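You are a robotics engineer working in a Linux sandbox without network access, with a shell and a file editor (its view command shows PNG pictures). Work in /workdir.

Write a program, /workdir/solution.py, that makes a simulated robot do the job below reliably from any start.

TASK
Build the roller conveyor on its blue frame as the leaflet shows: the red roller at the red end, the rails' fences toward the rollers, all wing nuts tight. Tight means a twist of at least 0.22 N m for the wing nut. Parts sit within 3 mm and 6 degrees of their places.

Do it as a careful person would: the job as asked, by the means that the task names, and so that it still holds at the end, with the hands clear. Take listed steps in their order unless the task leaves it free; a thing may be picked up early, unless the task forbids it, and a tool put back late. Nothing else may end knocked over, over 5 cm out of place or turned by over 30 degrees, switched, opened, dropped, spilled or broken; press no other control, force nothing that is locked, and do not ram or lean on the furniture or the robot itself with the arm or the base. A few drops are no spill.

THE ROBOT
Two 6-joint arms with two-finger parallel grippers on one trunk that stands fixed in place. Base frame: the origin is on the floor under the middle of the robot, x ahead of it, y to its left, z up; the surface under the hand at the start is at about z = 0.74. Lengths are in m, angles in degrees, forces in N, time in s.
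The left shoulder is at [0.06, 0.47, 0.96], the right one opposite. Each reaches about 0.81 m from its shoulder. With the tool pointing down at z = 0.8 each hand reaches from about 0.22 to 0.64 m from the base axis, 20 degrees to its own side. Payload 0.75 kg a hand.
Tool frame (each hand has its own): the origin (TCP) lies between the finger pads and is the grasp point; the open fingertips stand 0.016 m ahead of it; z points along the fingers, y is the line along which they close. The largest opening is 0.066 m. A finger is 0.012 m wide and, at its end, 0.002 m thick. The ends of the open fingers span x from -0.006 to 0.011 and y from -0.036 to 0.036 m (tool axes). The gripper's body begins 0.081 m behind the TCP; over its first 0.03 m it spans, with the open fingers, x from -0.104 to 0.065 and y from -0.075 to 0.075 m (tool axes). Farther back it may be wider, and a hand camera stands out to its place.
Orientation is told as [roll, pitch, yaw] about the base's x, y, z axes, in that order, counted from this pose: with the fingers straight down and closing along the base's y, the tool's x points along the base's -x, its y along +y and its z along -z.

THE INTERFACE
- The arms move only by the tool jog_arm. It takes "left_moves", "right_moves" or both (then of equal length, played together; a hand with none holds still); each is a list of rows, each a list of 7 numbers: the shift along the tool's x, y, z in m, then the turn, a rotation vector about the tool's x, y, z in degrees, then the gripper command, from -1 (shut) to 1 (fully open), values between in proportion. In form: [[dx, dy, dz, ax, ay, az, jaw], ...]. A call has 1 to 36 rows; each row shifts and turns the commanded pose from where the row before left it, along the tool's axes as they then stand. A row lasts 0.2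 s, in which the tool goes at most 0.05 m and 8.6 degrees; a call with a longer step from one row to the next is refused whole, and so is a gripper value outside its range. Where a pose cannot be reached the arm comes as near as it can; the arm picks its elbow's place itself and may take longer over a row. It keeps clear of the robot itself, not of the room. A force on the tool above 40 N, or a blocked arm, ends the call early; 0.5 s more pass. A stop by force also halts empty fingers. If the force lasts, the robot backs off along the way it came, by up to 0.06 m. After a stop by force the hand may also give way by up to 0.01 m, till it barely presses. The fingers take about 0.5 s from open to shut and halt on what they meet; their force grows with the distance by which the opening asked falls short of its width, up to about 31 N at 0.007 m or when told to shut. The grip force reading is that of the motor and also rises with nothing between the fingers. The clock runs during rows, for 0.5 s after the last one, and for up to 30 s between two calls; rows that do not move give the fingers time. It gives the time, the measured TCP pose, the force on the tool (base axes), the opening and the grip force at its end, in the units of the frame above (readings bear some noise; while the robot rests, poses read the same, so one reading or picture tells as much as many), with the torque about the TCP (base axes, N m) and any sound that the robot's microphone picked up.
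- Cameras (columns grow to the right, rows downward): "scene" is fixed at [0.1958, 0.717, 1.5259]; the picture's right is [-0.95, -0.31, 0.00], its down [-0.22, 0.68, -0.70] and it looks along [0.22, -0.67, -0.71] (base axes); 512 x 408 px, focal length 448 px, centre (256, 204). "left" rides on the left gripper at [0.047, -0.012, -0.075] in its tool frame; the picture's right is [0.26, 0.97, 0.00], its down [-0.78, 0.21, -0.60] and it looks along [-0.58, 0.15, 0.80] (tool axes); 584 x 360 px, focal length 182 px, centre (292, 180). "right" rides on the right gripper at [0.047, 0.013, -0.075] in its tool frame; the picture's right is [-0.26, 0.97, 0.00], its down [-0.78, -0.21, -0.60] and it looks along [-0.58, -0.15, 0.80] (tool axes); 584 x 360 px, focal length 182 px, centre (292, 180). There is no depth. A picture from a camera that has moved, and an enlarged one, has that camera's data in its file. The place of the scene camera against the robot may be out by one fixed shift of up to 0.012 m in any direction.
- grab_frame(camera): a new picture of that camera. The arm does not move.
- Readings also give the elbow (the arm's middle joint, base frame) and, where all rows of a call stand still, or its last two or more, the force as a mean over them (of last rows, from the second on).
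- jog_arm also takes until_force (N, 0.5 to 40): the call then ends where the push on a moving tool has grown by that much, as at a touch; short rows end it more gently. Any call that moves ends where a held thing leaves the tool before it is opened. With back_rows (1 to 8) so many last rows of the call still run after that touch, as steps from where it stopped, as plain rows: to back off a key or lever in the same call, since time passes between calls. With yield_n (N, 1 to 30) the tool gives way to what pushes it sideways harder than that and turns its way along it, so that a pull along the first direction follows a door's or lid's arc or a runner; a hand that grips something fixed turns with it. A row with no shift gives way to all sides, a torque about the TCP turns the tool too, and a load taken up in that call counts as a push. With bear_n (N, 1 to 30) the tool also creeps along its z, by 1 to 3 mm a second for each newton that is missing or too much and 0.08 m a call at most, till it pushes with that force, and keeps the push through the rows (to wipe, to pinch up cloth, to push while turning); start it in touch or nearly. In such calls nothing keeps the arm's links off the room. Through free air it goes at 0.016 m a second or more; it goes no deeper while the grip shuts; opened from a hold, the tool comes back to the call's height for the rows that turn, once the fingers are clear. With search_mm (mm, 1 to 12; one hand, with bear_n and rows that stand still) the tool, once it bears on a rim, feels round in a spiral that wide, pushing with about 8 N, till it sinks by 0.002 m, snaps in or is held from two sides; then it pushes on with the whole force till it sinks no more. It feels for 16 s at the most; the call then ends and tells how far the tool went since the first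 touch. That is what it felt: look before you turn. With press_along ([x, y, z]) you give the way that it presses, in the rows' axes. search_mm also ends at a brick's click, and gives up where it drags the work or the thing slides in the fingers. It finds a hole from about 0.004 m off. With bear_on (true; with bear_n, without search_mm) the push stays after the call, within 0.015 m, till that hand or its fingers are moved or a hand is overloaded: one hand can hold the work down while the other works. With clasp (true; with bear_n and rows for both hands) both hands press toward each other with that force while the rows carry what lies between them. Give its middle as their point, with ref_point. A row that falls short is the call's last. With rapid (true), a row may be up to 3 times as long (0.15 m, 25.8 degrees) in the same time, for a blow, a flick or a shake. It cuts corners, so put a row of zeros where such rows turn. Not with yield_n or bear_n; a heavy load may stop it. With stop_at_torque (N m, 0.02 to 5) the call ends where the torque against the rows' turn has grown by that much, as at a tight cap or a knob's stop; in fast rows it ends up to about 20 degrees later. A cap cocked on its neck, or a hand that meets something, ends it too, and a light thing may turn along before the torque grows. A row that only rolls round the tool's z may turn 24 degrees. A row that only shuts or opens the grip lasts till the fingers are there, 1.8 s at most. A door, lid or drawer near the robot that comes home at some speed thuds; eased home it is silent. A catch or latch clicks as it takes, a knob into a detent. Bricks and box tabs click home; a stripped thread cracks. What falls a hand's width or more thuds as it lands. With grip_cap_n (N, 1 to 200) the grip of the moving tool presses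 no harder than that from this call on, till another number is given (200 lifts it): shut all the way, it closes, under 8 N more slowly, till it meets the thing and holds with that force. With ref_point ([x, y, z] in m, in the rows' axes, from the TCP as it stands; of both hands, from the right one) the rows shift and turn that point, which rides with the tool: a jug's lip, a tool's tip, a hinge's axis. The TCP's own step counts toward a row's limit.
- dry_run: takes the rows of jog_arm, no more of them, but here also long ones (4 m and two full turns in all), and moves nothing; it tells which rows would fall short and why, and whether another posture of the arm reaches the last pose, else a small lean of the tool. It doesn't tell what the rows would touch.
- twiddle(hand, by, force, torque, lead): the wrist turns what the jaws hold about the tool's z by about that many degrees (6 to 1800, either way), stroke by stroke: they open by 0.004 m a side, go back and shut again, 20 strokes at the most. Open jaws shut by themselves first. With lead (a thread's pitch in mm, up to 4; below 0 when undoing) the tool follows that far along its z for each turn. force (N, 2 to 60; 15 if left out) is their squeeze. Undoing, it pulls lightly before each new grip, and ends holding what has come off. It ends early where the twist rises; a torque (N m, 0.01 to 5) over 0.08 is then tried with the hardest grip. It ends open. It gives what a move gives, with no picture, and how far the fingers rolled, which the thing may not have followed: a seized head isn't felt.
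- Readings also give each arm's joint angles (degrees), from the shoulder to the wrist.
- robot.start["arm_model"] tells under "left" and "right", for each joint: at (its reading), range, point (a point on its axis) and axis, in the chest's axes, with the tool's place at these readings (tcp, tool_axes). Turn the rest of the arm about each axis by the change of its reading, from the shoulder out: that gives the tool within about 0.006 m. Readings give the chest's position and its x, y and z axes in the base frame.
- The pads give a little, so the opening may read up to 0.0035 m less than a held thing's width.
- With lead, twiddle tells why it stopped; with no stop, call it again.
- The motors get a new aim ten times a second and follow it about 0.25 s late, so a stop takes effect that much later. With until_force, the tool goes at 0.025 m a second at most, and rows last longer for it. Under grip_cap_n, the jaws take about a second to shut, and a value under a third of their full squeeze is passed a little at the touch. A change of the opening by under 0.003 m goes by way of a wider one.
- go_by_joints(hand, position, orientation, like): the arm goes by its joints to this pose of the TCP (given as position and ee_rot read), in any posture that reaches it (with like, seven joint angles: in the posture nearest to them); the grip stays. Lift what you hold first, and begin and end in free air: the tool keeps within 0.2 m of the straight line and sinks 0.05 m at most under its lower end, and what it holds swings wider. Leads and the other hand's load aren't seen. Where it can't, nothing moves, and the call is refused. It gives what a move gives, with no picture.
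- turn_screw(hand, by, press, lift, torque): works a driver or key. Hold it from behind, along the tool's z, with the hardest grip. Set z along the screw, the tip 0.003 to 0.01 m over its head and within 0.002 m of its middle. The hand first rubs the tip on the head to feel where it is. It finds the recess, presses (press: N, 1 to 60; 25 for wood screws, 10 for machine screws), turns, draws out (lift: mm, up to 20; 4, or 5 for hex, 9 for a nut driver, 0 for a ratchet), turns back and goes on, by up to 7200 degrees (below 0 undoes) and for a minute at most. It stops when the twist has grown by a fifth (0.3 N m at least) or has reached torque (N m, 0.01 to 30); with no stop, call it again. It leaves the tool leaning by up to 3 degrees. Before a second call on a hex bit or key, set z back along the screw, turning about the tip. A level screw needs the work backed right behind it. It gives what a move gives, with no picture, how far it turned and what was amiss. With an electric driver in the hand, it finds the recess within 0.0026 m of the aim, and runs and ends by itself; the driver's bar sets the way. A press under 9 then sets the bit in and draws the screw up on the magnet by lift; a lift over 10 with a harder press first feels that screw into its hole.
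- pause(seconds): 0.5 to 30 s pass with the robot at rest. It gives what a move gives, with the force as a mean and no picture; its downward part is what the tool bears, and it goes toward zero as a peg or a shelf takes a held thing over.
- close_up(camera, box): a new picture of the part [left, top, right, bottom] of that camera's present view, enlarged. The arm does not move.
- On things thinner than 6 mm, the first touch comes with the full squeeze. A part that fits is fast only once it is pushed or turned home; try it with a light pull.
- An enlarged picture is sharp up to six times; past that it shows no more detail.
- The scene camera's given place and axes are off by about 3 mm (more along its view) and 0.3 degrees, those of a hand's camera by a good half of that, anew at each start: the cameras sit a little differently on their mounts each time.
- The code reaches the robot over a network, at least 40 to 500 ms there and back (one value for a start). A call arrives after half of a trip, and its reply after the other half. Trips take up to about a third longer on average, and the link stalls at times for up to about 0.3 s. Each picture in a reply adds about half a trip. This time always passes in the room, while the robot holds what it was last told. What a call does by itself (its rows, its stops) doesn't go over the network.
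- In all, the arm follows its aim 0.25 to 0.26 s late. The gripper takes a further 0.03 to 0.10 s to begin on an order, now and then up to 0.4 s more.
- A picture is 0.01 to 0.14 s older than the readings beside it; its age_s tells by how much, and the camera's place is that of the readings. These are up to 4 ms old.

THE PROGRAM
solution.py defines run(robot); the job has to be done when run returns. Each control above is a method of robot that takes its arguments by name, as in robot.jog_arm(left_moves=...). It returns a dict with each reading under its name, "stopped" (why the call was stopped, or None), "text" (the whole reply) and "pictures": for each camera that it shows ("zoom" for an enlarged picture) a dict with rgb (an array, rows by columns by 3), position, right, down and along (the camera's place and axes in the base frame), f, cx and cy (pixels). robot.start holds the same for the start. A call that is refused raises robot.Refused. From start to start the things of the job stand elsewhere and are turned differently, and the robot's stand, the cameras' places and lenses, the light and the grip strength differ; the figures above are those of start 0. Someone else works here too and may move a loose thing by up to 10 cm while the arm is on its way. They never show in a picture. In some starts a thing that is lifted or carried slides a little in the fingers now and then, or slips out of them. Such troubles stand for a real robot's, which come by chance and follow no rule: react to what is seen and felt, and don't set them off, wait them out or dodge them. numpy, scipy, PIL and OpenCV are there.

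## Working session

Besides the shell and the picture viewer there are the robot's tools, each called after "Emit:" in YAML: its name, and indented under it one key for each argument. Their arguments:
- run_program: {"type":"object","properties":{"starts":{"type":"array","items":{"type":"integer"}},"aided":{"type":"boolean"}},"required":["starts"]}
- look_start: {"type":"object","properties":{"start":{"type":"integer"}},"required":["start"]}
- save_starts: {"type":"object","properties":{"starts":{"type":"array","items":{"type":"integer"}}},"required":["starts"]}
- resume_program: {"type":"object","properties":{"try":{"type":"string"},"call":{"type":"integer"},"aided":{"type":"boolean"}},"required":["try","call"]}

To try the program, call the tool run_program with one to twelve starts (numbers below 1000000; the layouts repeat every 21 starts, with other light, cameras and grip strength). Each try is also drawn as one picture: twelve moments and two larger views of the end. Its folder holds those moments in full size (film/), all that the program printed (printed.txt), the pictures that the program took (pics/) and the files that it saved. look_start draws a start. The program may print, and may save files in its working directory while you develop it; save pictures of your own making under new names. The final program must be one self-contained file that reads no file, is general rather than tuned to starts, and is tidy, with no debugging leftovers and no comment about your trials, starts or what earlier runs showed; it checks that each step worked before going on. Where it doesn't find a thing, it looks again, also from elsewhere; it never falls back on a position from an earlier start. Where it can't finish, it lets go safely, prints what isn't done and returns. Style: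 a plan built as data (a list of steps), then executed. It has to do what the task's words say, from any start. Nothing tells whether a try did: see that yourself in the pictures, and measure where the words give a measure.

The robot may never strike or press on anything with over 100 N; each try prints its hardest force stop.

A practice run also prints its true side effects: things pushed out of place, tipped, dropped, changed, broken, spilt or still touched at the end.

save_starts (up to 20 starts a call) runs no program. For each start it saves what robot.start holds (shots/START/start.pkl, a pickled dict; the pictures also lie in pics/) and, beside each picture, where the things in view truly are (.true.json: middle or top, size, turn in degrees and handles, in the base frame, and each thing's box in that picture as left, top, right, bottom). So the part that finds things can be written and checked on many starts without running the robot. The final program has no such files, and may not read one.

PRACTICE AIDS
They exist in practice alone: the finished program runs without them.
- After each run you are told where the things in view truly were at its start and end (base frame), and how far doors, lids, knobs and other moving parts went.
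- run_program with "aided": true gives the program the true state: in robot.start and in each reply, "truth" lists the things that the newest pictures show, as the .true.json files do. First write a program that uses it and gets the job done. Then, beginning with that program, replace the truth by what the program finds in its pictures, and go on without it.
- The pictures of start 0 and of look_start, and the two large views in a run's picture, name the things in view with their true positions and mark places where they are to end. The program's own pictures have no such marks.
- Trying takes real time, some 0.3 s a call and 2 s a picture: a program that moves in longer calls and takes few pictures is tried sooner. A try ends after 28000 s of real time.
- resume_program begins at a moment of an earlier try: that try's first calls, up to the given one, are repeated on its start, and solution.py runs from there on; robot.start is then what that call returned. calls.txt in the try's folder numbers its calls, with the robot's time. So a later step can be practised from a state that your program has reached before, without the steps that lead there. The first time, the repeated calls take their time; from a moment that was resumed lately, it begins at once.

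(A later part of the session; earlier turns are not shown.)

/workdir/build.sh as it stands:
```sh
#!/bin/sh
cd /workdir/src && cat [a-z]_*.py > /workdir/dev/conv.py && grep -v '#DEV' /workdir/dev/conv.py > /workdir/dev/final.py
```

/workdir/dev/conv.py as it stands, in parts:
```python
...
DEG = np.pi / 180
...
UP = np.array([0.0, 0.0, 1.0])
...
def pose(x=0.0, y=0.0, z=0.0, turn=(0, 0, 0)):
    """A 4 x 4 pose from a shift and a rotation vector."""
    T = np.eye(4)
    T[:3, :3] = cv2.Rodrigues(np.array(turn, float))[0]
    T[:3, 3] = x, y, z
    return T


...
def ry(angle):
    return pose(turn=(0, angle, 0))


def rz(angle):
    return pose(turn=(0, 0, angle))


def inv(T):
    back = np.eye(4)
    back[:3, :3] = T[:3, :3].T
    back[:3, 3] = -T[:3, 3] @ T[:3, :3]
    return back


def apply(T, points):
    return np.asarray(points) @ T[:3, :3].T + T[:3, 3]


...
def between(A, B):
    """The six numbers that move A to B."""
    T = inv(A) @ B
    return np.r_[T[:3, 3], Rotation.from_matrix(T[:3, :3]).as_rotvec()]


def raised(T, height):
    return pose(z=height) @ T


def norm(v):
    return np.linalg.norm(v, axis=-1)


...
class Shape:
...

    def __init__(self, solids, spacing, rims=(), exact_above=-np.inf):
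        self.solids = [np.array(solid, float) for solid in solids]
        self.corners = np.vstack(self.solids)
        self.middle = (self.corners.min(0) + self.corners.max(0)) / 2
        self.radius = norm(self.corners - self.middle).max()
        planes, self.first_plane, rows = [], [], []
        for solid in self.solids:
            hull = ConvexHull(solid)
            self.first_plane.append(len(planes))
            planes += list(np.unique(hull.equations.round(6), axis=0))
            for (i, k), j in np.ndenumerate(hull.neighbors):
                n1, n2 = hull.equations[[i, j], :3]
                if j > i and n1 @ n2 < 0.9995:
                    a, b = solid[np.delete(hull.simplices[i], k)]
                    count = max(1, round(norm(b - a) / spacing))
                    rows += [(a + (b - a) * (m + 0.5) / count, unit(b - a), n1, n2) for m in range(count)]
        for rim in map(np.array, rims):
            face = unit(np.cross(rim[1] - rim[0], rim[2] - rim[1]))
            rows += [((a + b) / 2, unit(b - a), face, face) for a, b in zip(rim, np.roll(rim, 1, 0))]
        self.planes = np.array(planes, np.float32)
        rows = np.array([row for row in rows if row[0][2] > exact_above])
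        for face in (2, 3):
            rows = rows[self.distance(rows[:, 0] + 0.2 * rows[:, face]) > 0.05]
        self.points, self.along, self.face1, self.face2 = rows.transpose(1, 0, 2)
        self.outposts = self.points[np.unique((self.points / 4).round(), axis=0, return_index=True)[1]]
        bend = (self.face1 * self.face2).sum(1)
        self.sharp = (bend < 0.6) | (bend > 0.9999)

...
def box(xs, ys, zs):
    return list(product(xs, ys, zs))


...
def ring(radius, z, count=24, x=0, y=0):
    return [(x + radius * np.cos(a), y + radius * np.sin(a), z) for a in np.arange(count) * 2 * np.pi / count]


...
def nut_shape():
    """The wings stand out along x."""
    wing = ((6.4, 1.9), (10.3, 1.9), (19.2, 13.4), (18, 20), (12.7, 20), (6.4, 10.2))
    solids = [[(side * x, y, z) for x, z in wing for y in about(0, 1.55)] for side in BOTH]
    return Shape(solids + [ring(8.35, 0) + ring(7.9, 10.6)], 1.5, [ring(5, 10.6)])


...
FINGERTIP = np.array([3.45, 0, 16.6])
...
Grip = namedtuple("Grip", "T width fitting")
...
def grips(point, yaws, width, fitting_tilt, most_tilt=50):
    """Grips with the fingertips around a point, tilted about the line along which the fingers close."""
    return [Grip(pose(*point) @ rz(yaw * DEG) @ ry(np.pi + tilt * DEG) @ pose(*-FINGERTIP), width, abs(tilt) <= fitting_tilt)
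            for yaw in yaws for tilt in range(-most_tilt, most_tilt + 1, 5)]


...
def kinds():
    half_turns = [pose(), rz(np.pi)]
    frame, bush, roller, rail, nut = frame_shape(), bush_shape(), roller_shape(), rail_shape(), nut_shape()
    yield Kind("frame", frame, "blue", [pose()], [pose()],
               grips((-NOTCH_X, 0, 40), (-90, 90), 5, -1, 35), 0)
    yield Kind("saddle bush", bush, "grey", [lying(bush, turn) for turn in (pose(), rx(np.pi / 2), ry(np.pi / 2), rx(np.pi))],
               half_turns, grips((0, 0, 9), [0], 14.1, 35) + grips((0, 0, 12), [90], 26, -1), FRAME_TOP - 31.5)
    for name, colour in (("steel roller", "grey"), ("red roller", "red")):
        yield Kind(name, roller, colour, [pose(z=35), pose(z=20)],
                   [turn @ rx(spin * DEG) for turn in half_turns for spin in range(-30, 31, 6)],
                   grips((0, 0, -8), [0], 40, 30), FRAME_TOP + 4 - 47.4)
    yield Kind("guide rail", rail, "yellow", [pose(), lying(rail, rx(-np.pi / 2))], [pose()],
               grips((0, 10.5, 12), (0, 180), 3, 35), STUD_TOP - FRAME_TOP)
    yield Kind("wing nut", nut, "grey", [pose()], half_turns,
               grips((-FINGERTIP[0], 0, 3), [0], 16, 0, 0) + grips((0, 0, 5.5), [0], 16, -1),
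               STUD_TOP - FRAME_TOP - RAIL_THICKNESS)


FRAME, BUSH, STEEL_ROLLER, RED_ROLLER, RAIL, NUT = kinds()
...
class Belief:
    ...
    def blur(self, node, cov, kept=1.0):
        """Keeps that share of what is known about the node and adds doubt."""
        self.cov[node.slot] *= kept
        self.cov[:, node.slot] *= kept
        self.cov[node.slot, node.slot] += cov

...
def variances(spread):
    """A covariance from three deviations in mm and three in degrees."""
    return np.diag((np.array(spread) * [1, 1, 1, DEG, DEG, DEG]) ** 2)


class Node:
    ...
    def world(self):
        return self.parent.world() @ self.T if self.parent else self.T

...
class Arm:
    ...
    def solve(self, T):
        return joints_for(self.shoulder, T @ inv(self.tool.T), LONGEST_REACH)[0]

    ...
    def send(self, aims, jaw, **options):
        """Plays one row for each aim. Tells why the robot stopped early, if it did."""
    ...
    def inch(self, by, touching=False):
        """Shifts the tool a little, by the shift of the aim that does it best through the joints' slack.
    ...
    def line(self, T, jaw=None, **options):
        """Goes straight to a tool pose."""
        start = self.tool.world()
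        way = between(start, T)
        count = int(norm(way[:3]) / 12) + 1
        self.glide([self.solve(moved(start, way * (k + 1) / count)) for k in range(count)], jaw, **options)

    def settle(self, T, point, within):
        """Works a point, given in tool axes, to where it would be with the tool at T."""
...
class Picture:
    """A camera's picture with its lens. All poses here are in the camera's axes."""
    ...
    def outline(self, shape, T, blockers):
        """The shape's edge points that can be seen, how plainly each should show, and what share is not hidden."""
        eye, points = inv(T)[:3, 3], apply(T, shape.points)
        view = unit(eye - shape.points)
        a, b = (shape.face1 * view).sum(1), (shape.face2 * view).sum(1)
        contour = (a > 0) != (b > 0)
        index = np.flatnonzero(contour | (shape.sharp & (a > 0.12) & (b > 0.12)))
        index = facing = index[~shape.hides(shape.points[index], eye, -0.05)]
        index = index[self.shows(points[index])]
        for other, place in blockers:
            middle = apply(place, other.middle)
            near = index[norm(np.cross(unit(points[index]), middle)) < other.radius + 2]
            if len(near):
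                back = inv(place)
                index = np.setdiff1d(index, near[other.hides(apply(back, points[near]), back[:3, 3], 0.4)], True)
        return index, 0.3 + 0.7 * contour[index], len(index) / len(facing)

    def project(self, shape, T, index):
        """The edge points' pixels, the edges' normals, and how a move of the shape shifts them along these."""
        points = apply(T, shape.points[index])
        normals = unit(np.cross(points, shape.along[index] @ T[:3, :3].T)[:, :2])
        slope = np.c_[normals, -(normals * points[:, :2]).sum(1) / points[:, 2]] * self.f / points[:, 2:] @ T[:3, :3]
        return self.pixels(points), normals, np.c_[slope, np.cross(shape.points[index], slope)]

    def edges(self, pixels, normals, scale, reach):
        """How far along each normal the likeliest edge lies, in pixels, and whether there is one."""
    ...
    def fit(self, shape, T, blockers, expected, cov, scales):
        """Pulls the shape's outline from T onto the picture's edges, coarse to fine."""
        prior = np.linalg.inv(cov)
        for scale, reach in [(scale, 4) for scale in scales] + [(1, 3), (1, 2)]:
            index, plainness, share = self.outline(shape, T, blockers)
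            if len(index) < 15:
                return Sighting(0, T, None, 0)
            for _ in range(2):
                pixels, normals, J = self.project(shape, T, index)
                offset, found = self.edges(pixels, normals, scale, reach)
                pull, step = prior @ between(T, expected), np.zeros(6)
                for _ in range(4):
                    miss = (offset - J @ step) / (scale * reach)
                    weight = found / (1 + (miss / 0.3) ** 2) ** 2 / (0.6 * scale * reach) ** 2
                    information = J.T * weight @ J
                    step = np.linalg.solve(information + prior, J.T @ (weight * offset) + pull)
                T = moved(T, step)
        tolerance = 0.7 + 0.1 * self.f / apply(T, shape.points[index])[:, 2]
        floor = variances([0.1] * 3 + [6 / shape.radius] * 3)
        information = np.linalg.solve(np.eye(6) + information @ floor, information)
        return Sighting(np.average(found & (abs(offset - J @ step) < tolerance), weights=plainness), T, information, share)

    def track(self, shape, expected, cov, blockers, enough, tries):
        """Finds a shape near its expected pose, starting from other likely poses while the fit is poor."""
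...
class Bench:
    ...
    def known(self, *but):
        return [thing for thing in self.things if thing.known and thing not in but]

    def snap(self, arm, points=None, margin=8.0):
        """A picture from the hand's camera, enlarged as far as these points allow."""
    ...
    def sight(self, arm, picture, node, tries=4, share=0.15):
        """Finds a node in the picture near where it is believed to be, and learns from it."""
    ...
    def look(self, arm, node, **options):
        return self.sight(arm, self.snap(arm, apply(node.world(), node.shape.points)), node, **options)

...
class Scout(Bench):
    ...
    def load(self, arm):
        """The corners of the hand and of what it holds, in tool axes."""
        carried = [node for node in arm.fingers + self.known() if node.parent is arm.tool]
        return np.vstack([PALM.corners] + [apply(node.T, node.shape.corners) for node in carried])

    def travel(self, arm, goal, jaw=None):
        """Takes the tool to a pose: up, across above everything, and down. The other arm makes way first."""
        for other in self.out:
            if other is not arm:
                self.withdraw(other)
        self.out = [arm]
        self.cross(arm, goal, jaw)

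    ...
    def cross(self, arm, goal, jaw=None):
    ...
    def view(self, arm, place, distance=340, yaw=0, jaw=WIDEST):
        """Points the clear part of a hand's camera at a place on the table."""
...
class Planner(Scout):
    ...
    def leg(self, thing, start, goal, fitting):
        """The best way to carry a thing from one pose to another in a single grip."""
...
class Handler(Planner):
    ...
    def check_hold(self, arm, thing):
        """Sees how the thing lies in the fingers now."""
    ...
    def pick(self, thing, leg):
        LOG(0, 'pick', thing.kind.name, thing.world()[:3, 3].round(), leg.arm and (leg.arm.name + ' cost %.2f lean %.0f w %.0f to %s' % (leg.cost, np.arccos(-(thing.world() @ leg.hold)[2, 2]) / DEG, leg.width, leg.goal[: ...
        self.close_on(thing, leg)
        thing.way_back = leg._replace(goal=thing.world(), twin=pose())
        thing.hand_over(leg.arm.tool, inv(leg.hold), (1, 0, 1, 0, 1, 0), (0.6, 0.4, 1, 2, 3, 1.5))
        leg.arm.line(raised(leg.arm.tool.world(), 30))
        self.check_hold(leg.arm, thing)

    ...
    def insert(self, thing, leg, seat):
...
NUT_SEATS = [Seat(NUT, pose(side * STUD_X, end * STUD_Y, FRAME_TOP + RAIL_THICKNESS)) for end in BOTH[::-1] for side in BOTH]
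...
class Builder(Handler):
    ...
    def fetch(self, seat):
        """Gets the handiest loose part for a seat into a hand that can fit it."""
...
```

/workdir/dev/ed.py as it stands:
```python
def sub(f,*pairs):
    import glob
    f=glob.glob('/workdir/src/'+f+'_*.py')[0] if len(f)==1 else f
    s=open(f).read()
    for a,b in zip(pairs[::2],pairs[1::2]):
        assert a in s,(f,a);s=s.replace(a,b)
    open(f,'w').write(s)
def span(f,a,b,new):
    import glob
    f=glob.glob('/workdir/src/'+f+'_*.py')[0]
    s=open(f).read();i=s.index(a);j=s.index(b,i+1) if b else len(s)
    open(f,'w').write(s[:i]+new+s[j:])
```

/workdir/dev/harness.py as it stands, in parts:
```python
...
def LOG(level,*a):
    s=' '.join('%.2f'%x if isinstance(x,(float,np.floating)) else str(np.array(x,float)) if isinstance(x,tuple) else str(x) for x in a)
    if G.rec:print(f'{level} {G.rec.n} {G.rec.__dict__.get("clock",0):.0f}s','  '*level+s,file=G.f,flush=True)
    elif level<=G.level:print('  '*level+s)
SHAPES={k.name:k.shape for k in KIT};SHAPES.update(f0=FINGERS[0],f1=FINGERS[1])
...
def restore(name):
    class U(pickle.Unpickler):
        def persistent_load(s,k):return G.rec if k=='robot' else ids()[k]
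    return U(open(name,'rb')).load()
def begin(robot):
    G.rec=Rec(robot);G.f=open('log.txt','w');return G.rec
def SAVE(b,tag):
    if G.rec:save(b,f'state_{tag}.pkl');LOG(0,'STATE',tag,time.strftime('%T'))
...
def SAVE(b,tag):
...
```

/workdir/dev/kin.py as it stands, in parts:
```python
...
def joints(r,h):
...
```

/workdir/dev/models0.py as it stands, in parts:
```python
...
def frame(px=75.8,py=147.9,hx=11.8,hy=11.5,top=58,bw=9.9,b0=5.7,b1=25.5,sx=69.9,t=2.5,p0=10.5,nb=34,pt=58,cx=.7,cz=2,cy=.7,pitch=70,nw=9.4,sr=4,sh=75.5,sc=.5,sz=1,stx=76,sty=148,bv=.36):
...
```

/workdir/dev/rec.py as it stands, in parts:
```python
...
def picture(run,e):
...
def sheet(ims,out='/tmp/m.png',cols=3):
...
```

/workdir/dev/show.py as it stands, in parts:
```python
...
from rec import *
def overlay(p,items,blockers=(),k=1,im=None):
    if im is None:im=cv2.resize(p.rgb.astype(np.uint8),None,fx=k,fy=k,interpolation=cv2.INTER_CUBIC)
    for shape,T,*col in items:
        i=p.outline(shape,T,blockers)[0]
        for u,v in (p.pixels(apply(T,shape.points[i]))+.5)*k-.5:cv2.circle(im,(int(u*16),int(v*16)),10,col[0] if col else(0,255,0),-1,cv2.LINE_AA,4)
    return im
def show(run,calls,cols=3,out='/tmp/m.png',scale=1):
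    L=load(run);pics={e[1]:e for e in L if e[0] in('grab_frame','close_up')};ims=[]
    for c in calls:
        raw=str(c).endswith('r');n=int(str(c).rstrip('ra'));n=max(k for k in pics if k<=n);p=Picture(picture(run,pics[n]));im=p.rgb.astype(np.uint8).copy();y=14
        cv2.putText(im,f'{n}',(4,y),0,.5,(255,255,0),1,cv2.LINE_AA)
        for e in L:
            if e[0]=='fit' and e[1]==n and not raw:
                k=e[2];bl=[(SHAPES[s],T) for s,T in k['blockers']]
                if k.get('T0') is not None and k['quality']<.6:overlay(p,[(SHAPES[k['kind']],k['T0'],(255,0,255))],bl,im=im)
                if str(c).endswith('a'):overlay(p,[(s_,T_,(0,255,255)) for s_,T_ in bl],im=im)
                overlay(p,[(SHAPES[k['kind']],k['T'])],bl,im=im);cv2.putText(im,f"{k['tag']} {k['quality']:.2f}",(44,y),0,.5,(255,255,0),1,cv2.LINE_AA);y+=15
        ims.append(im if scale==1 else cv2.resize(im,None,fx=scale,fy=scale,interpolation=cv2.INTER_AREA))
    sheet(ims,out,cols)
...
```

View /workdir/runs/016_start8/film.png

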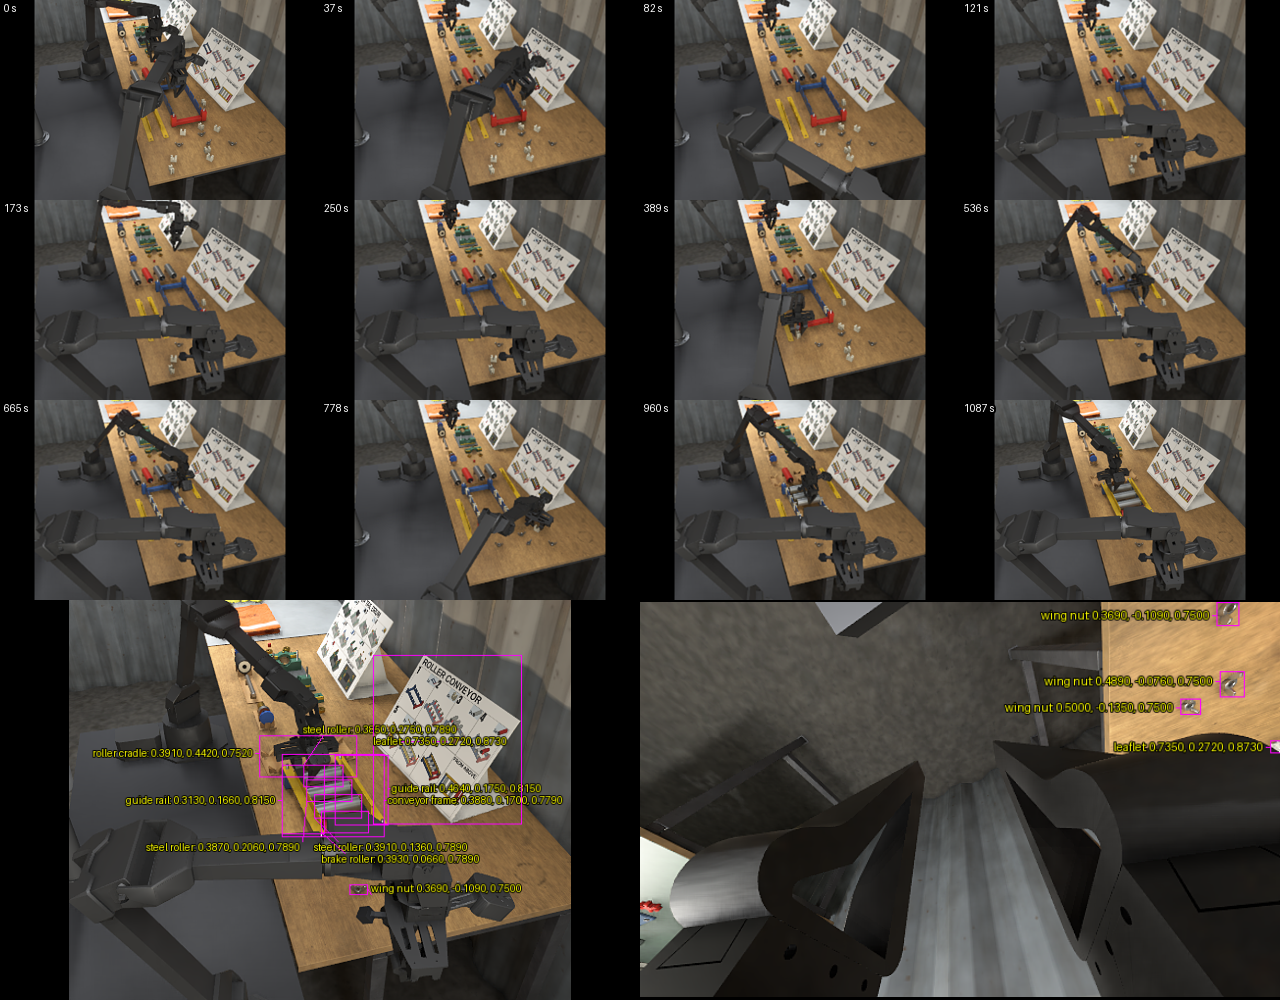

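```bash
cd /workdir && tail -2 runs/016_start8/calls.txt; grep -A32 "^0 562 .*pick" runs/016_start8/log.txt | cut -c1-170; cat > solution.py <<'E'
import os;os.environ['OMP_NUM_THREADS']='1'
import sys;sys.path.insert(0,'/workdir/dev')
from harness import *
def run(robot):
    begin(robot);b=restore('/workdir/runs/016_start8/state_end.pkl')
    seat=NUT_SEATS[0];thing,leg=b.fetch(seat);arm=leg.arm;S=seat.T@leg.twin
    def goal(h):return raised(b.frame.world()@S,h)@inv(thing.T)
    def st(tag):
        r=arm.reply;n=arm.name
        LOG(0,tag,'nut',(inv(b.frame.world()@seat.T)@thing.world())[:3,3],'roll %.1f lag %.2f'%(arm.joints.reading[5]/DEG,(arm.aim-arm.joints.reading)[5]/DEG),'F',r[n+'_ft_force'],'M',r[n+'_moment'],'op',arm.opening,[l for l in r['text'].split('\n') if not l.startswith(('left','right','chest','clock'))])
    def roll(by,step=20,jaw=None,**o):
        n=int(np.ceil(abs(by)/step));e=np.eye(6)[5]*by*DEG
        return arm.send([arm.aim+e*(k+1)/n for k in range(n)],arm.jaw if jaw is None else jaw,**o)
    S=S@rz(arm.solve(goal(0))[5]+140*DEG)
    LOG(0,'inhand',between(leg.hold@thing.T,pose()),arm.solve(goal(0))/DEG)
    b.travel(arm,goal(14.5+14))
    for height, within in ((9, (1.5, 1.5, 4)), (4, (0.5, 0.5, 2))):
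        b.look(arm, b.frame, share=0.03)
        b.sight(arm,b.snap(arm,apply(b.frame.world()@S,box((-15,15),(-15,15),(-10,15)))),b.frame,share=0.01)
        b.check_hold(arm, thing)
        if norm(between(arm.tool.world(), goal(0))[3:]) > 0.7 * DEG:arm.line(goal(14.5 + height))
        arm.settle(goal(14.5 + height), thing.T[:3, 3], within)
    b.check_hold(arm, thing);st('above');SAVE(b,'above')
    def miss():return (b.frame.world() @ raised(S,14.5) - thing.world())[:3, 3]
    for _ in range(4):
        before=miss();arm.inch(before-3*UP,touching=True);st('down')
        if miss()[2]-before[2]<.7:break
    b.check_hold(arm, thing)
    for k in range(3):
        roll(90,15);st('turn');b.check_hold(arm,thing)
    SAVE(b,'turned')
    for k in range(2):
        arm.inch(3*UP,touching=True);st('pull');b.check_hold(arm,thing)
    SAVE(b,'end')
E
```

```text
717 1086.3 s jog_arm
718 1086.6 s close_up
0 562 1056s pick guide rail [250. 110.   0.] left cost 0.02 lean 0 w 3 to [305. 166.  58.]
1 564 1060s   see guide rail q 0.77 sh 0.43 chi 1 [-0.1  0.3 -0.2] [0.1 0.  0. ]
1 564 1060s   settle 0 [-2.21 -0.04 -2.41] [ 0.63  0.19 -0.22]
1 566 1063s   see guide rail q 0.72 sh 0.42 chi 3 [-0.3 -0.3 -0.6] [0.  0.1 0. ]
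2 567 1065s     inch [-0.65 -0.43 -1.17] cmd [-2.65 -1.43 -1.17] went [-0.98 -0.31 -1.69] F [-0.1, 2.3, 2.9]
1 567 1065s   settle 1 [ 0.24 -0.2   0.32] [ 0.03 -0.2   0.13]
1 568 1066s   gripped 1.90 29.90
1 570 1068s   see guide rail q 0.88 sh 0.30 chi 0 [-0.   0.1 -0.3] [ 1.   0.8 -0. ]
0 570 1068s STATE held 17:54:10
1 572 1072s   see frame q 0.96 sh 0.02 chi 0 [ 0.1 -0.   0. ] [-0. -0.  0.]
1 573 1072s   see guide rail q 0.91 sh 0.30 chi 0 [0.1 0.1 0.2] [-0.1  0.2  0. ]
2 574 1074s     inch [-0.21  0.33 -5.69] cmd [ 2.79 -3.67 -1.94] went [-0.67  1.14 -6.4 ] F [-5.1, 6.5, 0.3]
1 574 1074s   settle 1 [ 0.75 -1.1  -0.44] [-0.81 -0.71  0.3 ]
1 575 1074s   see frame q 0.88 sh 0.02 chi 0 [ 0.1 -0.   0. ] [-0. -0.  0.]
1 576 1074s   see guide rail q 0.91 sh 0.30 chi 0 [0.  0.  0.1] [0.  0.1 0. ]
2 578 1077s     inch [-0.42  0.6  -0.17] cmd [ 1.58 -2.4  -0.17] went [-0.81  0.4  -0.48] F [-4.4, 5.2, 0.0]
1 578 1077s   settle 1 [0.37 0.21 0.24] [ 0.17 -0.12 -0.04]
2 579 1079s     inch [ 0.37  0.21 -8.  ] cmd [ -0.13   5.71 -11.75] went [ 0.22  0.45 -8.16] F [0.5, -1.5, 1.5]
1 579 1079s   down [ -0.02  -0.11 -13.54] [ 0.64  0.33 -0.06] [0.5, -1.5, 1.5]
2 580 1080s     inch [-0.02 -0.11 -8.  ] cmd [ 1.48 -2.11 -5.5 ] went [-0.11  0.09 -6.85] F [-1.4, 2.0, 0.7]
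1 580 1080s   down [ 0.24 -0.39 -6.73] [ 0.43  0.03 -0.05] [-1.4, 2.0, 0.7]
2 581 1081s     inch [ 0.24 -0.39 -8.  ] cmd [ 1.74 -2.39 -5.5 ] went [ 0.55 -0.02 -5.35] F [-5.0, 6.6, 4.7]
1 581 1081s   down [-0.18 -0.48 -1.42] [ 0.23 -0.16 -0.03] [-5.0, 6.6, 4.7]
2 582 1082s     inch [-0.18 -0.48 -5.42] cmd [-3.18 -2.48 -2.92] went [ 0.33 -0.75  0.06] F [-3.7, 5.8, 9.3]
1 582 1082s   down [-0.61  0.33 -1.44] [ 0.44 -0.09  0.07] [-3.7, 5.8, 9.3]
1 583 1082s   see guide rail q 0.96 sh 0.29 chi 0 [0. 0. 0.] [-0.1  0.6 -0.1]
1 586 1086s   see guide rail q 1.00 sh 0.41 chi 0 [-0.   0.3 -0.4] [-0.   0.  -0.1]
0 586 1086s fitted guide rail [-0.03  0.16  1.16  0.03  0.07 -0.06]
0 586 1086s STATE 15 17:54:23
0 586 1086s STEP 16 bring the blue end's studs within reach 0
0 586 1086s draw 0 strain [0.01] [0.] []
0 586 1086s STATE 16 17:54:23
0 586 1086s STATE end 17:54:23
```

Emit:
resume_program:
  try: "016_start8"
  call: 718

```text
start 8: the program crashed; ended at 1122 s after 15 calls; force stops 0; side effects: wing nut is still touched; picture: runs/017_start8/film.png
truly, at the start (base frame, m): saddle bush middle [0.504, -0.032, 0.754], turned -68.0 degrees; saddle bush middle [0.409, -0.045, 0.754], turned -23.0 degrees; saddle bush middle [0.571, -0.065, 0.754], turned 125.0 degrees; saddle bush middle [0.321, -0.184, 0.754], turned 159.0 degrees; saddle bush middle [0.295, -0.234, 0.754], turned -84.0 degrees; saddle bush middle [0.469, -0.218, 0.754], turned 129.0 degrees; saddle bush middle [0.586, 0.136, 0.754], turned -90.0 degrees; saddle bush middle [0.475, -0.175, 0.754], turned -180.0 degrees; steel roller middle [0.282, 0.435, 0.775], turned 4.0 degrees; steel roller middle [0.498, 0.449, 0.775], turned 4.0 degrees; steel roller middle [0.426,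 0.444, 0.775], turned 4.0 degrees; brake roller middle [0.354, 0.439, 0.775], turned 4.0 degrees; guide rail middle [0.326, 0.112, 0.755], turned -89.0 degrees; guide rail middle [0.257, 0.11, 0.755], turned 90.0 degrees; wing nut middle [0.369, -0.109, 0.75], turned 157.0 degrees; wing nut middle [0.489, -0.076, 0.75], turned 178.0 degrees
truly, at the end (base frame, m): saddle bush middle [0.452, 0.279, 0.786], turned 93.0 degrees; saddle bush middle [0.456, 0.209, 0.786], turned 93.0 degrees; steel roller middle [0.385, 0.275, 0.789], turned 93.0 degrees; steel roller middle [0.391, 0.136, 0.789], turned 93.0 degrees; steel roller middle [0.387, 0.206, 0.789], turned 93.0 degrees; brake roller middle [0.393, 0.066, 0.789], turned 93.0 degrees; guide rail middle [0.464, 0.175, 0.815], turned -87.0 degrees; guide rail middle [0.313, 0.166, 0.815], turned 93.0 degrees; wing nut middle [0.369, -0.109, 0.75], turned 157.0 degrees; wing nut middle [0.489, -0.076, 0.75], turned 178.0 degrees; wing nut middle [0.498, -0.136, 0.772], turned 14.0 degrees; wing nut middle [0.599, -0.166, 0.75], turned 144.0 degrees; end disc middle [0.31, 0.645, 0.779], turned -90.0 degrees; conveyor frame middle [0.388, 0.17, 0.779], turned -87.0 degrees; ball bearing middle [0.31, 0.692, 0.775], turned -90.0 degrees; roller cradle middle [0.391, 0.442, 0.752], turned -86.0 degrees
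Traceback (most recent call last):
  File "solution.py", line 6, in run
    seat=NUT_SEATS[0];thing,leg=b.fetch(seat);arm=leg.arm;S=seat.T@leg.twin
                                ~~~~~~~^^^^^^
  File "/workdir/dev/conv.py", line 1285, in fetch
    self.shift(other, first)
    ~~~~~~~~~~^^^^^^^^^^^^^^
  File "/workdir/dev/conv.py", line 1273, in shift
    self.pick(thing, leg)
    ~~~~~~~~~^^^^^^^^^^^^
  File "/workdir/dev/conv.py", line 1147, in pick
    self.check_hold(leg.arm, thing)
    ~~~~~~~~~~~~~~~^^^^^^^^^^^^^^^^
  File "/workdir/dev/conv.py", line 1139, in check_hold
    raise Trouble(f"the {thing.kind.name} is not seen in the fingers")
conv.Trouble: the wing nut is not seen in the fingers
```

```bash
cd /workdir; export OMP_NUM_THREADS=1; cut -c1-170 runs/017_start8/log.txt; python dev/show.py 017_start8 $(grep "see wing" runs/017_start8/log.txt | awk '{printf "%s,%sr,",$2,$2}' | sed 's/,$//') 4 0.8
```

```text
0 0 0s pick wing nut [ 491. -136.    0.] right cost 0.95 lean 0 w 16 to [267. -30.   0.]
1 3 1107s   see wing nut q 0.75 sh 1.00 chi 1 [ 0.5 -0.1  0.2] [ 0.  -0.  -0.1]
2 4 1109s     inch [6.5  0.74 9.21] cmd [ 8.5  -0.76  6.71] went [ 4.6  -3.68  1.48] F [-10.9, -7.1, 1.3]
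2 5 1110s     inch [2.8  4.04 7.86] cmd [-0.7   7.04  5.36] went [3.51 2.96 5.45] F [-10.8, -9.6, 1.6]
1 5 1110s   settle 2 [-0.14  1.85  3.74] [-0.21 -2.34 -0.22]
1 7 1112s   see wing nut q 0.59 sh 1.00 chi 1 [0.3 0.1 0.1] [0.  0.  0.1]
2 8 1114s     inch [-1.03  0.68 -0.48] cmd [-0.53  2.18 -0.48] went [-2.78  0.89 -3.05] F [-2.1, -2.8, 2.1]
2 9 1115s     inch [1.4  0.01 2.08] cmd [ 5.4  -2.99  2.08] went [-0.01 -0.79 -0.53] F [-11.8, -8.7, 1.9]
2 10 1116s     inch [1.5  0.77 2.49] cmd [1.5  0.77 1.24] went [1.5  0.9  0.99] F [-11.4, -7.6, 2.5]
2 11 1118s     inch [0.21 0.   1.64] cmd [0.21 1.   2.89] went [0.71 0.21 2.8 ] F [-10.4, -8.5, 1.6]
1 11 1118s   settle 4 [-0.46 -0.22 -0.88] [-0.25 -1.03  0.35]
1 12 1119s   gripped 15.60 29.50
1 14 1121s   see wing nut q 0.27 sh 0.91 chi 2 [0.5 0.1 0.2] [-1.   2.8  0.8]
1 15 1121s   see wing nut q 0.38 sh 0.91 chi 4 [1.1 0.2 1. ] [-5.4 -3.3 -7.8]
```

View /tmp/m.png

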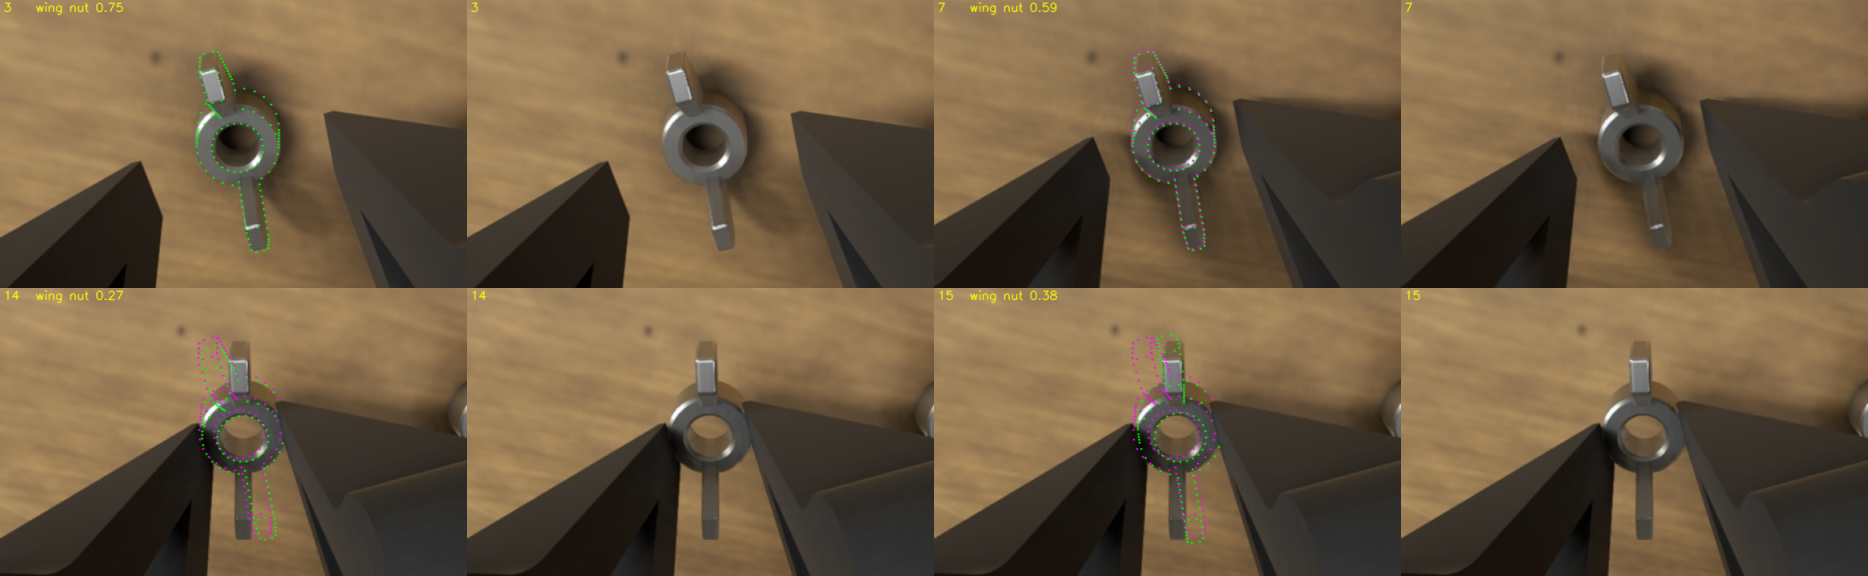

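```bash
cd /workdir && export OMP_NUM_THREADS=1 && cat > dev/inl.py <<'E'
"""inl.py RUN calls [spread6] : refit and colour the edge points (green found, red not)"""
import sys;sys.path.insert(0,'/workdir/dev')
from show import *
run=sys.argv[1];L=load(run);pics={e[1]:e for e in L if e[0] in('grab_frame','close_up')};ims=[]
sp=eval(sys.argv[3]) if len(sys.argv)>3 else (1,1,1,2,2,2)
for n in map(int,sys.argv[2].split(',')):
    p=Picture(picture(run,pics[n]));k=[e[2] for e in L if e[0]=='fit' and e[1]==n][0];bl=[(SHAPES[s],T) for s,T in k['blockers']];sh=SHAPES[k['kind']]
    seen=p.track(sh,k.get('T0',k['T']),variances(sp),bl,.95,12);T=seen.T
    i,pl,_=p.outline(sh,T,bl);px,nr,J=p.project(sh,T,i);off,f=p.edges(px,nr,1,2);tol=0.7+0.1*p.f/apply(T,sh.points[i])[:,2]
    print(n,seen.quality,between(k.get('T0',k['T']),T)/[1,1,1,DEG,DEG,DEG],'px/mm',p.f/T[2,3])
    im=cv2.resize(np.uint8(255*(p.rgb/255)**.7),None,fx=2,fy=2,interpolation=cv2.INTER_CUBIC)
    for (u,v),ok,ff,w in zip((px+.5)*2-.5,f&(abs(off)<tol),f,pl):cv2.circle(im,(int(u*16),int(v*16)),int(12+16*w),(0,255,0) if ok else (255,255,0) if ff else (255,0,0),-1,cv2.LINE_AA,4)
    lo=np.maximum(px.min(0)*2-60,0).astype(int);hi=(px.max(0)*2+60).astype(int);ims.append(im[lo[1]:hi[1],lo[0]:hi[0]])
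sheet(ims,cols=int(sys.argv[4]) if len(sys.argv)>4 else 4)
E
python dev/inl.py 017_start8 3,7,14 "(1,1,1,2,2,10)"
```

```text
3 0.7306590257879656 [ 0.69 -0.01  0.    0.75 -0.31 -0.14] px/mm 6.047055729728012
7 0.6235632183908046 [ 0.54  0.12 -0.21  0.45 -0.09  0.08] px/mm 5.948854025842243
14 0.7327586206896549 [  0.72   0.52   0.37   1.     0.5  -13.96] px/mm 5.930744569573378
```

View /tmp/m.png

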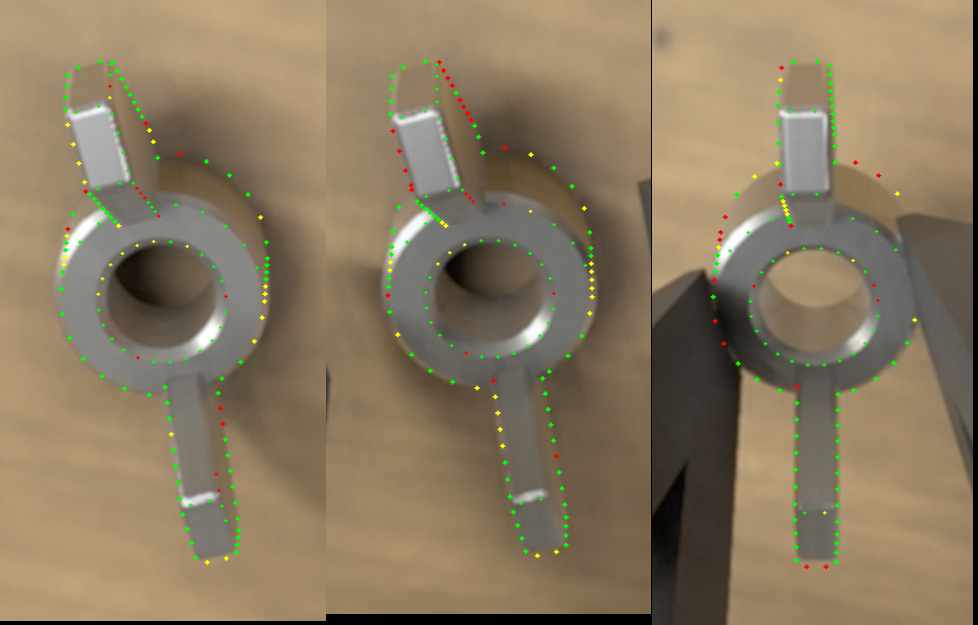

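```bash
cd /workdir && export OMP_NUM_THREADS=1 && python - <<'E'
import sys;sys.path.insert(0,'dev')
from ed import *
sub('a','rims=(), exact_above=-np.inf):\n        self.solids = [np.array(solid, float) for solid in solids]','rims=(), exact_above=-np.inf, rounding=0.1):\n        self.solids, self.rounding = [np.array(solid, float) for solid in solids], rounding',
'[ring(8.35, 0) + ring(7.9, 10.6)], 1.5, [ring(5, 10.6)])','[ring(8.1, 0) + ring(8, 10.6)], 1.5, [ring(5, 10.6)], rounding=0.2)')
sub('e','0.7 + 0.1 * self.f','0.7 + shape.rounding * self.f','return index, 0.3 + 0.7 * contour[index], len(index) / len(facing)',
'plainness = (0.3 + 0.7 * contour[index]) * norm(np.cross(shape.along[index], view[index]))\n        return index, plainness, len(index) / len(facing)')
sub('b','grips((-FINGERTIP[0], 0, 3), [0], 16, 0, 0)','[Grip(rz(-14 * DEG) @ pose(0.5, 0, 3 + FINGERTIP[2]) @ ry(np.pi), 16, True)]')
sub('i','''        leg.arm.line(raised(leg.arm.tool.world(), 30))''','''        self.belief.blur(thing, variances((0, 0, 0, 0, 0, 10 * (thing.kind is NUT))))
        leg.arm.line(raised(leg.arm.tool.world(), 30))''')
E
./build.sh; python dev/inl.py 017_start8 3,7,14 "(1,1,1,2,2,10)"
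```

```text
3 0.8488640516774086 [ 0.38 -0.02 -0.12  0.82  0.27 -0.07] px/mm 6.050380984915761
7 0.7749833375583016 [0.16 0.14 0.21 0.29 0.42 0.03] px/mm 5.980919756526962
14 0.8699878375417363 [  0.88   0.44   0.23   0.9    0.26 -13.95] px/mm 5.918244265974788
```

Emit:
resume_program:
  try: "016_start8"
  call: 718

```text
start 8: the program ran to its end; ended at 1189 s after 60 calls; force stops 0; side effects: wing nut is still touched; picture: runs/018_start8/film.png
truly, at the start (base frame, m): saddle bush middle [0.504, -0.032, 0.754], turned -68.0 degrees; saddle bush middle [0.409, -0.045, 0.754], turned -23.0 degrees; saddle bush middle [0.571, -0.065, 0.754], turned 125.0 degrees; saddle bush middle [0.321, -0.184, 0.754], turned 159.0 degrees; saddle bush middle [0.295, -0.234, 0.754], turned -84.0 degrees; saddle bush middle [0.469, -0.218, 0.754], turned 129.0 degrees; saddle bush middle [0.586, 0.136, 0.754], turned -90.0 degrees; saddle bush middle [0.475, -0.175, 0.754], turned -180.0 degrees; steel roller middle [0.282, 0.435, 0.775], turned 4.0 degrees; steel roller middle [0.498, 0.449, 0.775], turned 4.0 degrees; steel roller middle [0.426, 0.444, 0.775], turned 4.0 degrees; brake roller middle [0.354, 0.439, 0.775], turned 4.0 degrees; guide rail middle [0.326, 0.112, 0.755], turned -89.0 degrees; guide rail middle [0.257, 0.11, 0.755], turned 90.0 degrees; wing nut middle [0.369, -0.109, 0.75], turned 157.0 degrees; wing nut middle [0.489, -0.076, 0.75], turned 178.0 degrees
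truly, at the end (base frame, m): saddle bush middle [0.311, 0.27, 0.787], turned -87.0 degrees; steel roller middle [0.383, 0.274, 0.791], turned 93.0 degrees; steel roller middle [0.39, 0.135, 0.79], turned 93.0 degrees; steel roller middle [0.386, 0.205, 0.79], turned 93.0 degrees; brake roller middle [0.393, 0.065, 0.79], turned 93.0 degrees; guide rail middle [0.463, 0.175, 0.816], turned -87.0 degrees; guide rail middle [0.311, 0.165, 0.816], turned 93.0 degrees; wing nut middle [0.369, -0.109, 0.75], turned 157.0 degrees; wing nut middle [0.489, -0.076, 0.75], turned 178.0 degrees; wing nut middle [0.302, 0.313, 0.822], turned -150.0 degrees; conveyor frame middle [0.387, 0.17, 0.78], turned -87.0 degrees; roller cradle middle [0.391, 0.442, 0.752], turned -86.0 degrees; end disc middle [0.31, 0.645, 0.779], turned -90.0 degrees; ball bearing middle [0.31, 0.692, 0.775], turned -90.0 degrees; bearing cradle middle [0.31, 0.7, 0.753], turned -90.0 degrees; leaflet middle [0.735, 0.272, 0.873], turned -82.0 degrees
```

```bash
cd /workdir; grep -v "^2" runs/018_start8/log.txt | sed 's/  */ /g' | cut -c1-190
```

```text
0 0 0s pick wing nut [ 491. -136. 0.] right cost 1.01 lean 0 w 16 to [288. -30. 0.]
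1 3 1108s see wing nut q 0.81 sh 1.00 chi 2 [ 0.7 -0.1 0.3] [ 0. -0. -0.]
1 5 1111s settle 2 [0.27 2.03 3.25] [-0.3 -2.45 -0.06]
1 7 1113s see wing nut q 0.71 sh 1.00 chi 0 [ 0. -0. -0.1] [0. 0. 0.]
1 11 1118s settle 4 [ 0.36 -0.08 0.15] [-0.17 -0.93 -0.17]
1 12 1120s gripped 15.80 30.00
1 14 1122s see wing nut q 0.86 sh 0.94 chi 3 [1. 0.3 0.7] [0.5 0.6 0. ]
1 16 1126s see wing nut q 0.93 sh 0.93 chi 1 [0.4 0.1 0. ] [ 0.1 -0.5 0.3]
1 21 1133s see wing nut q 0.90 sh 1.00 chi 0 [ 0.3 -0.2 -0. ] [0. 0. 0.1]
0 21 1133s pick wing nut [288. -30. -0.] left cost 1.01 lean 0 w 16 to [298. 314. 62.]
1 24 1147s see wing nut q 0.76 sh 1.00 chi 1 [-0.4 -0.8 -0.1] [-0. 0. 0.1]
1 26 1150s settle 2 [-0.29 -1.45 3.17] [1.88 1.29 0.46]
1 28 1152s see wing nut q 0.78 sh 1.00 chi 1 [-0.3 -0. -0.2] [0. 0. 0.1]
1 31 1156s settle 3 [-0.06 -0.15 0.3 ] [ 1.12 0.16 -0.48]
1 32 1158s gripped 15.50 30.50
1 34 1160s see wing nut q 0.77 sh 0.90 chi 0 [ 0.2 -0. -0.2] [0.6 1.3 0.3]
0 34 1160s inhand [ 0.32 -0.11 0.16 -0.01 -0.03 -0. ] [ -34.43 6.73 133.05 2.47 41.44 -141.34]
1 36 1166s see frame q 0.86 sh 0.11 chi 1 [-0.2 0.1 -0.4] [-0.1 0. -0.1]
1 37 1166s see frame q 0.97 sh 0.02 chi 1 [ 0.2 -0.1 -0.2] [ 0. -0.1 0. ]
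1 38 1166s see wing nut q 0.87 sh 0.90 chi 0 [ 0. -0. -0.2] [ 0.2 0.1 -0.2]
1 40 1170s settle 1 [ 0.22 -0.13 0.61] [ 0.2 0.08 -0.35]
1 41 1170s see frame q 0.86 sh 0.11 chi 2 [ 0. 0.4 -0.2] [ 0. -0. 0.]
1 42 1170s see frame q 1.00 sh 0.02 chi 0 [-0. -0. -0.] [ 0. -0. 0.]
1 43 1170s see wing nut q 0.91 sh 0.90 chi 0 [ 0. -0. -0.1] [-0. -0.1 0. ]
1 46 1175s settle 3 [-0.24 0.16 -0.13] [ 0.1 0.3 -0.23]
1 47 1175s see wing nut q 0.89 sh 0.90 chi 0 [-0. -0. -0.1] [ 0. 0.1 -0. ]
0 47 1175s above nut [ 0.31 -0.09 18.57] roll -146.2 lag -0.16 F [-4.2, 3.6, 0.0] M [-0.08, -0.08, -0.03] op 15.50 []
0 47 1175s STATE above 18:28:42
0 48 1176s down nut [ 0.15 -1.21 11.9 ] roll -146.4 lag -0.19 F [0.8, -0.1, 2.8] M [0.04, 0.12, -0.02] op 15.50 []
0 49 1178s down nut [ 0.06 -1.11 11.79] roll -146.4 lag 0.27 F [-1.5, -2.3, 2.5] M [0.01, -0.01, 0.05] op 15.50 []
1 50 1178s see wing nut q 0.91 sh 0.90 chi 0 [-0. -0. 0.] [-0. 0.1 -0. ]
0 51 1180s turn nut [-1.73 -0.27 10.65] roll -57.1 lag 0.99 F [1.3, -2.3, -0.2] M [-0.15, -0.06, 0.12] op 15.50 []
1 52 1180s see wing nut q 0.81 sh 0.90 chi 1 [ 0.1 -0. 0.1] [-0.3 -0.1 0.4]
0 53 1183s turn nut [-0.17 1.79 10.58] roll 33.1 lag 0.76 F [0.8, -1.5, -1.3] M [0.08, -0.05, 0.04] op 15.50 []
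1 54 1183s see wing nut q 0.81 sh 0.91 chi 2 [-0.1 -0.1 0. ] [-0.3 -1.3 0.3]
0 55 1185s turn nut [ 1.27 0.8 10.57] roll 123.3 lag 0.53 F [1.6, -1.8, -3.7] M [-0.13, -0.12, 0.09] op 15.50 []
1 56 1185s see wing nut q 0.91 sh 0.91 chi 1 [-0. -0.1 -0.2] [ 0.5 0.4 -0. ]
0 56 1185s STATE turned 18:29:05
0 57 1187s pull nut [ 1.21 0.84 10.56] roll 123.6 lag -0.21 F [-2.1, 4.4, -9.2] M [-0.22, -0.25, -0.07] op 15.50 []
1 58 1187s see wing nut q 0.89 sh 0.90 chi 1 [-0.1 0. -0.1] [ 0.7 0.3 -0.2]
0 59 1189s pull nut [-1.03 -0.68 12.31] roll 123.7 lag -0.12 F [-2.0, 0.9, -17.4] M [-0.21, -0.23, -0.08] op 15.50 []
1 60 1189s see wing nut q 0.91 sh 0.90 chi 1 [-0.1 0.1 -0.1] [ 0.5 0.7 -0.1]
0 60 1189s STATE end 18:29:12
```

```bash
cd /workdir && export OMP_NUM_THREADS=1; python dev/show.py 018_start8 41,42,47r,50r,52r,54r,56r,60r 4 0.8; python - <<'E'
import sys;sys.path.insert(0,'/workdir/dev')
from harness import *
b=restore('/workdir/runs/018_start8/state_turned.pkl')
for t in b.known():
    if t.parent is b.arms[1].tool:print(t.T)
E
grep "^2 4[4-9]" runs/018_start8/log.txt
```

```text
[[-0.97  0.25 -0.02  0.81]
 [ 0.25  0.97 -0.01 -0.2 ]
 [ 0.02 -0.01 -1.   20.03]
 [ 0.    0.    0.    1.  ]]
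2 44 1172s     inch [ 0.12  0.05 -3.71] cmd [-4.38  3.55 -7.46] went [ 0.8   0.92 -3.21] F [0.2, -1.6, 2.7]
2 45 1173s     inch [-0.69 -0.67 -1.  ] cmd [-1.19 -3.67  0.25] went [-1.08 -0.27 -1.68] F [-0.5, 1.8, 1.4]
2 46 1175s     inch [ 0.28 -0.51  0.43] cmd [ 3.28 -2.51  1.68] went [ 0.67 -0.84  0.64] F [-4.2, 3.6, 0.0]
2 48 1176s     inch [-0.31  0.1  -7.07] cmd [-4.31  3.6  -9.57] went [-0.17 -1.03 -6.72] F [0.8, -0.1, 2.8]
2 49 1178s     inch [-0.22  1.19 -0.39] cmd [1.28 1.69 0.86] went [-0.1  0.1 -0.1] F [-1.5, -2.3, 2.5]
```

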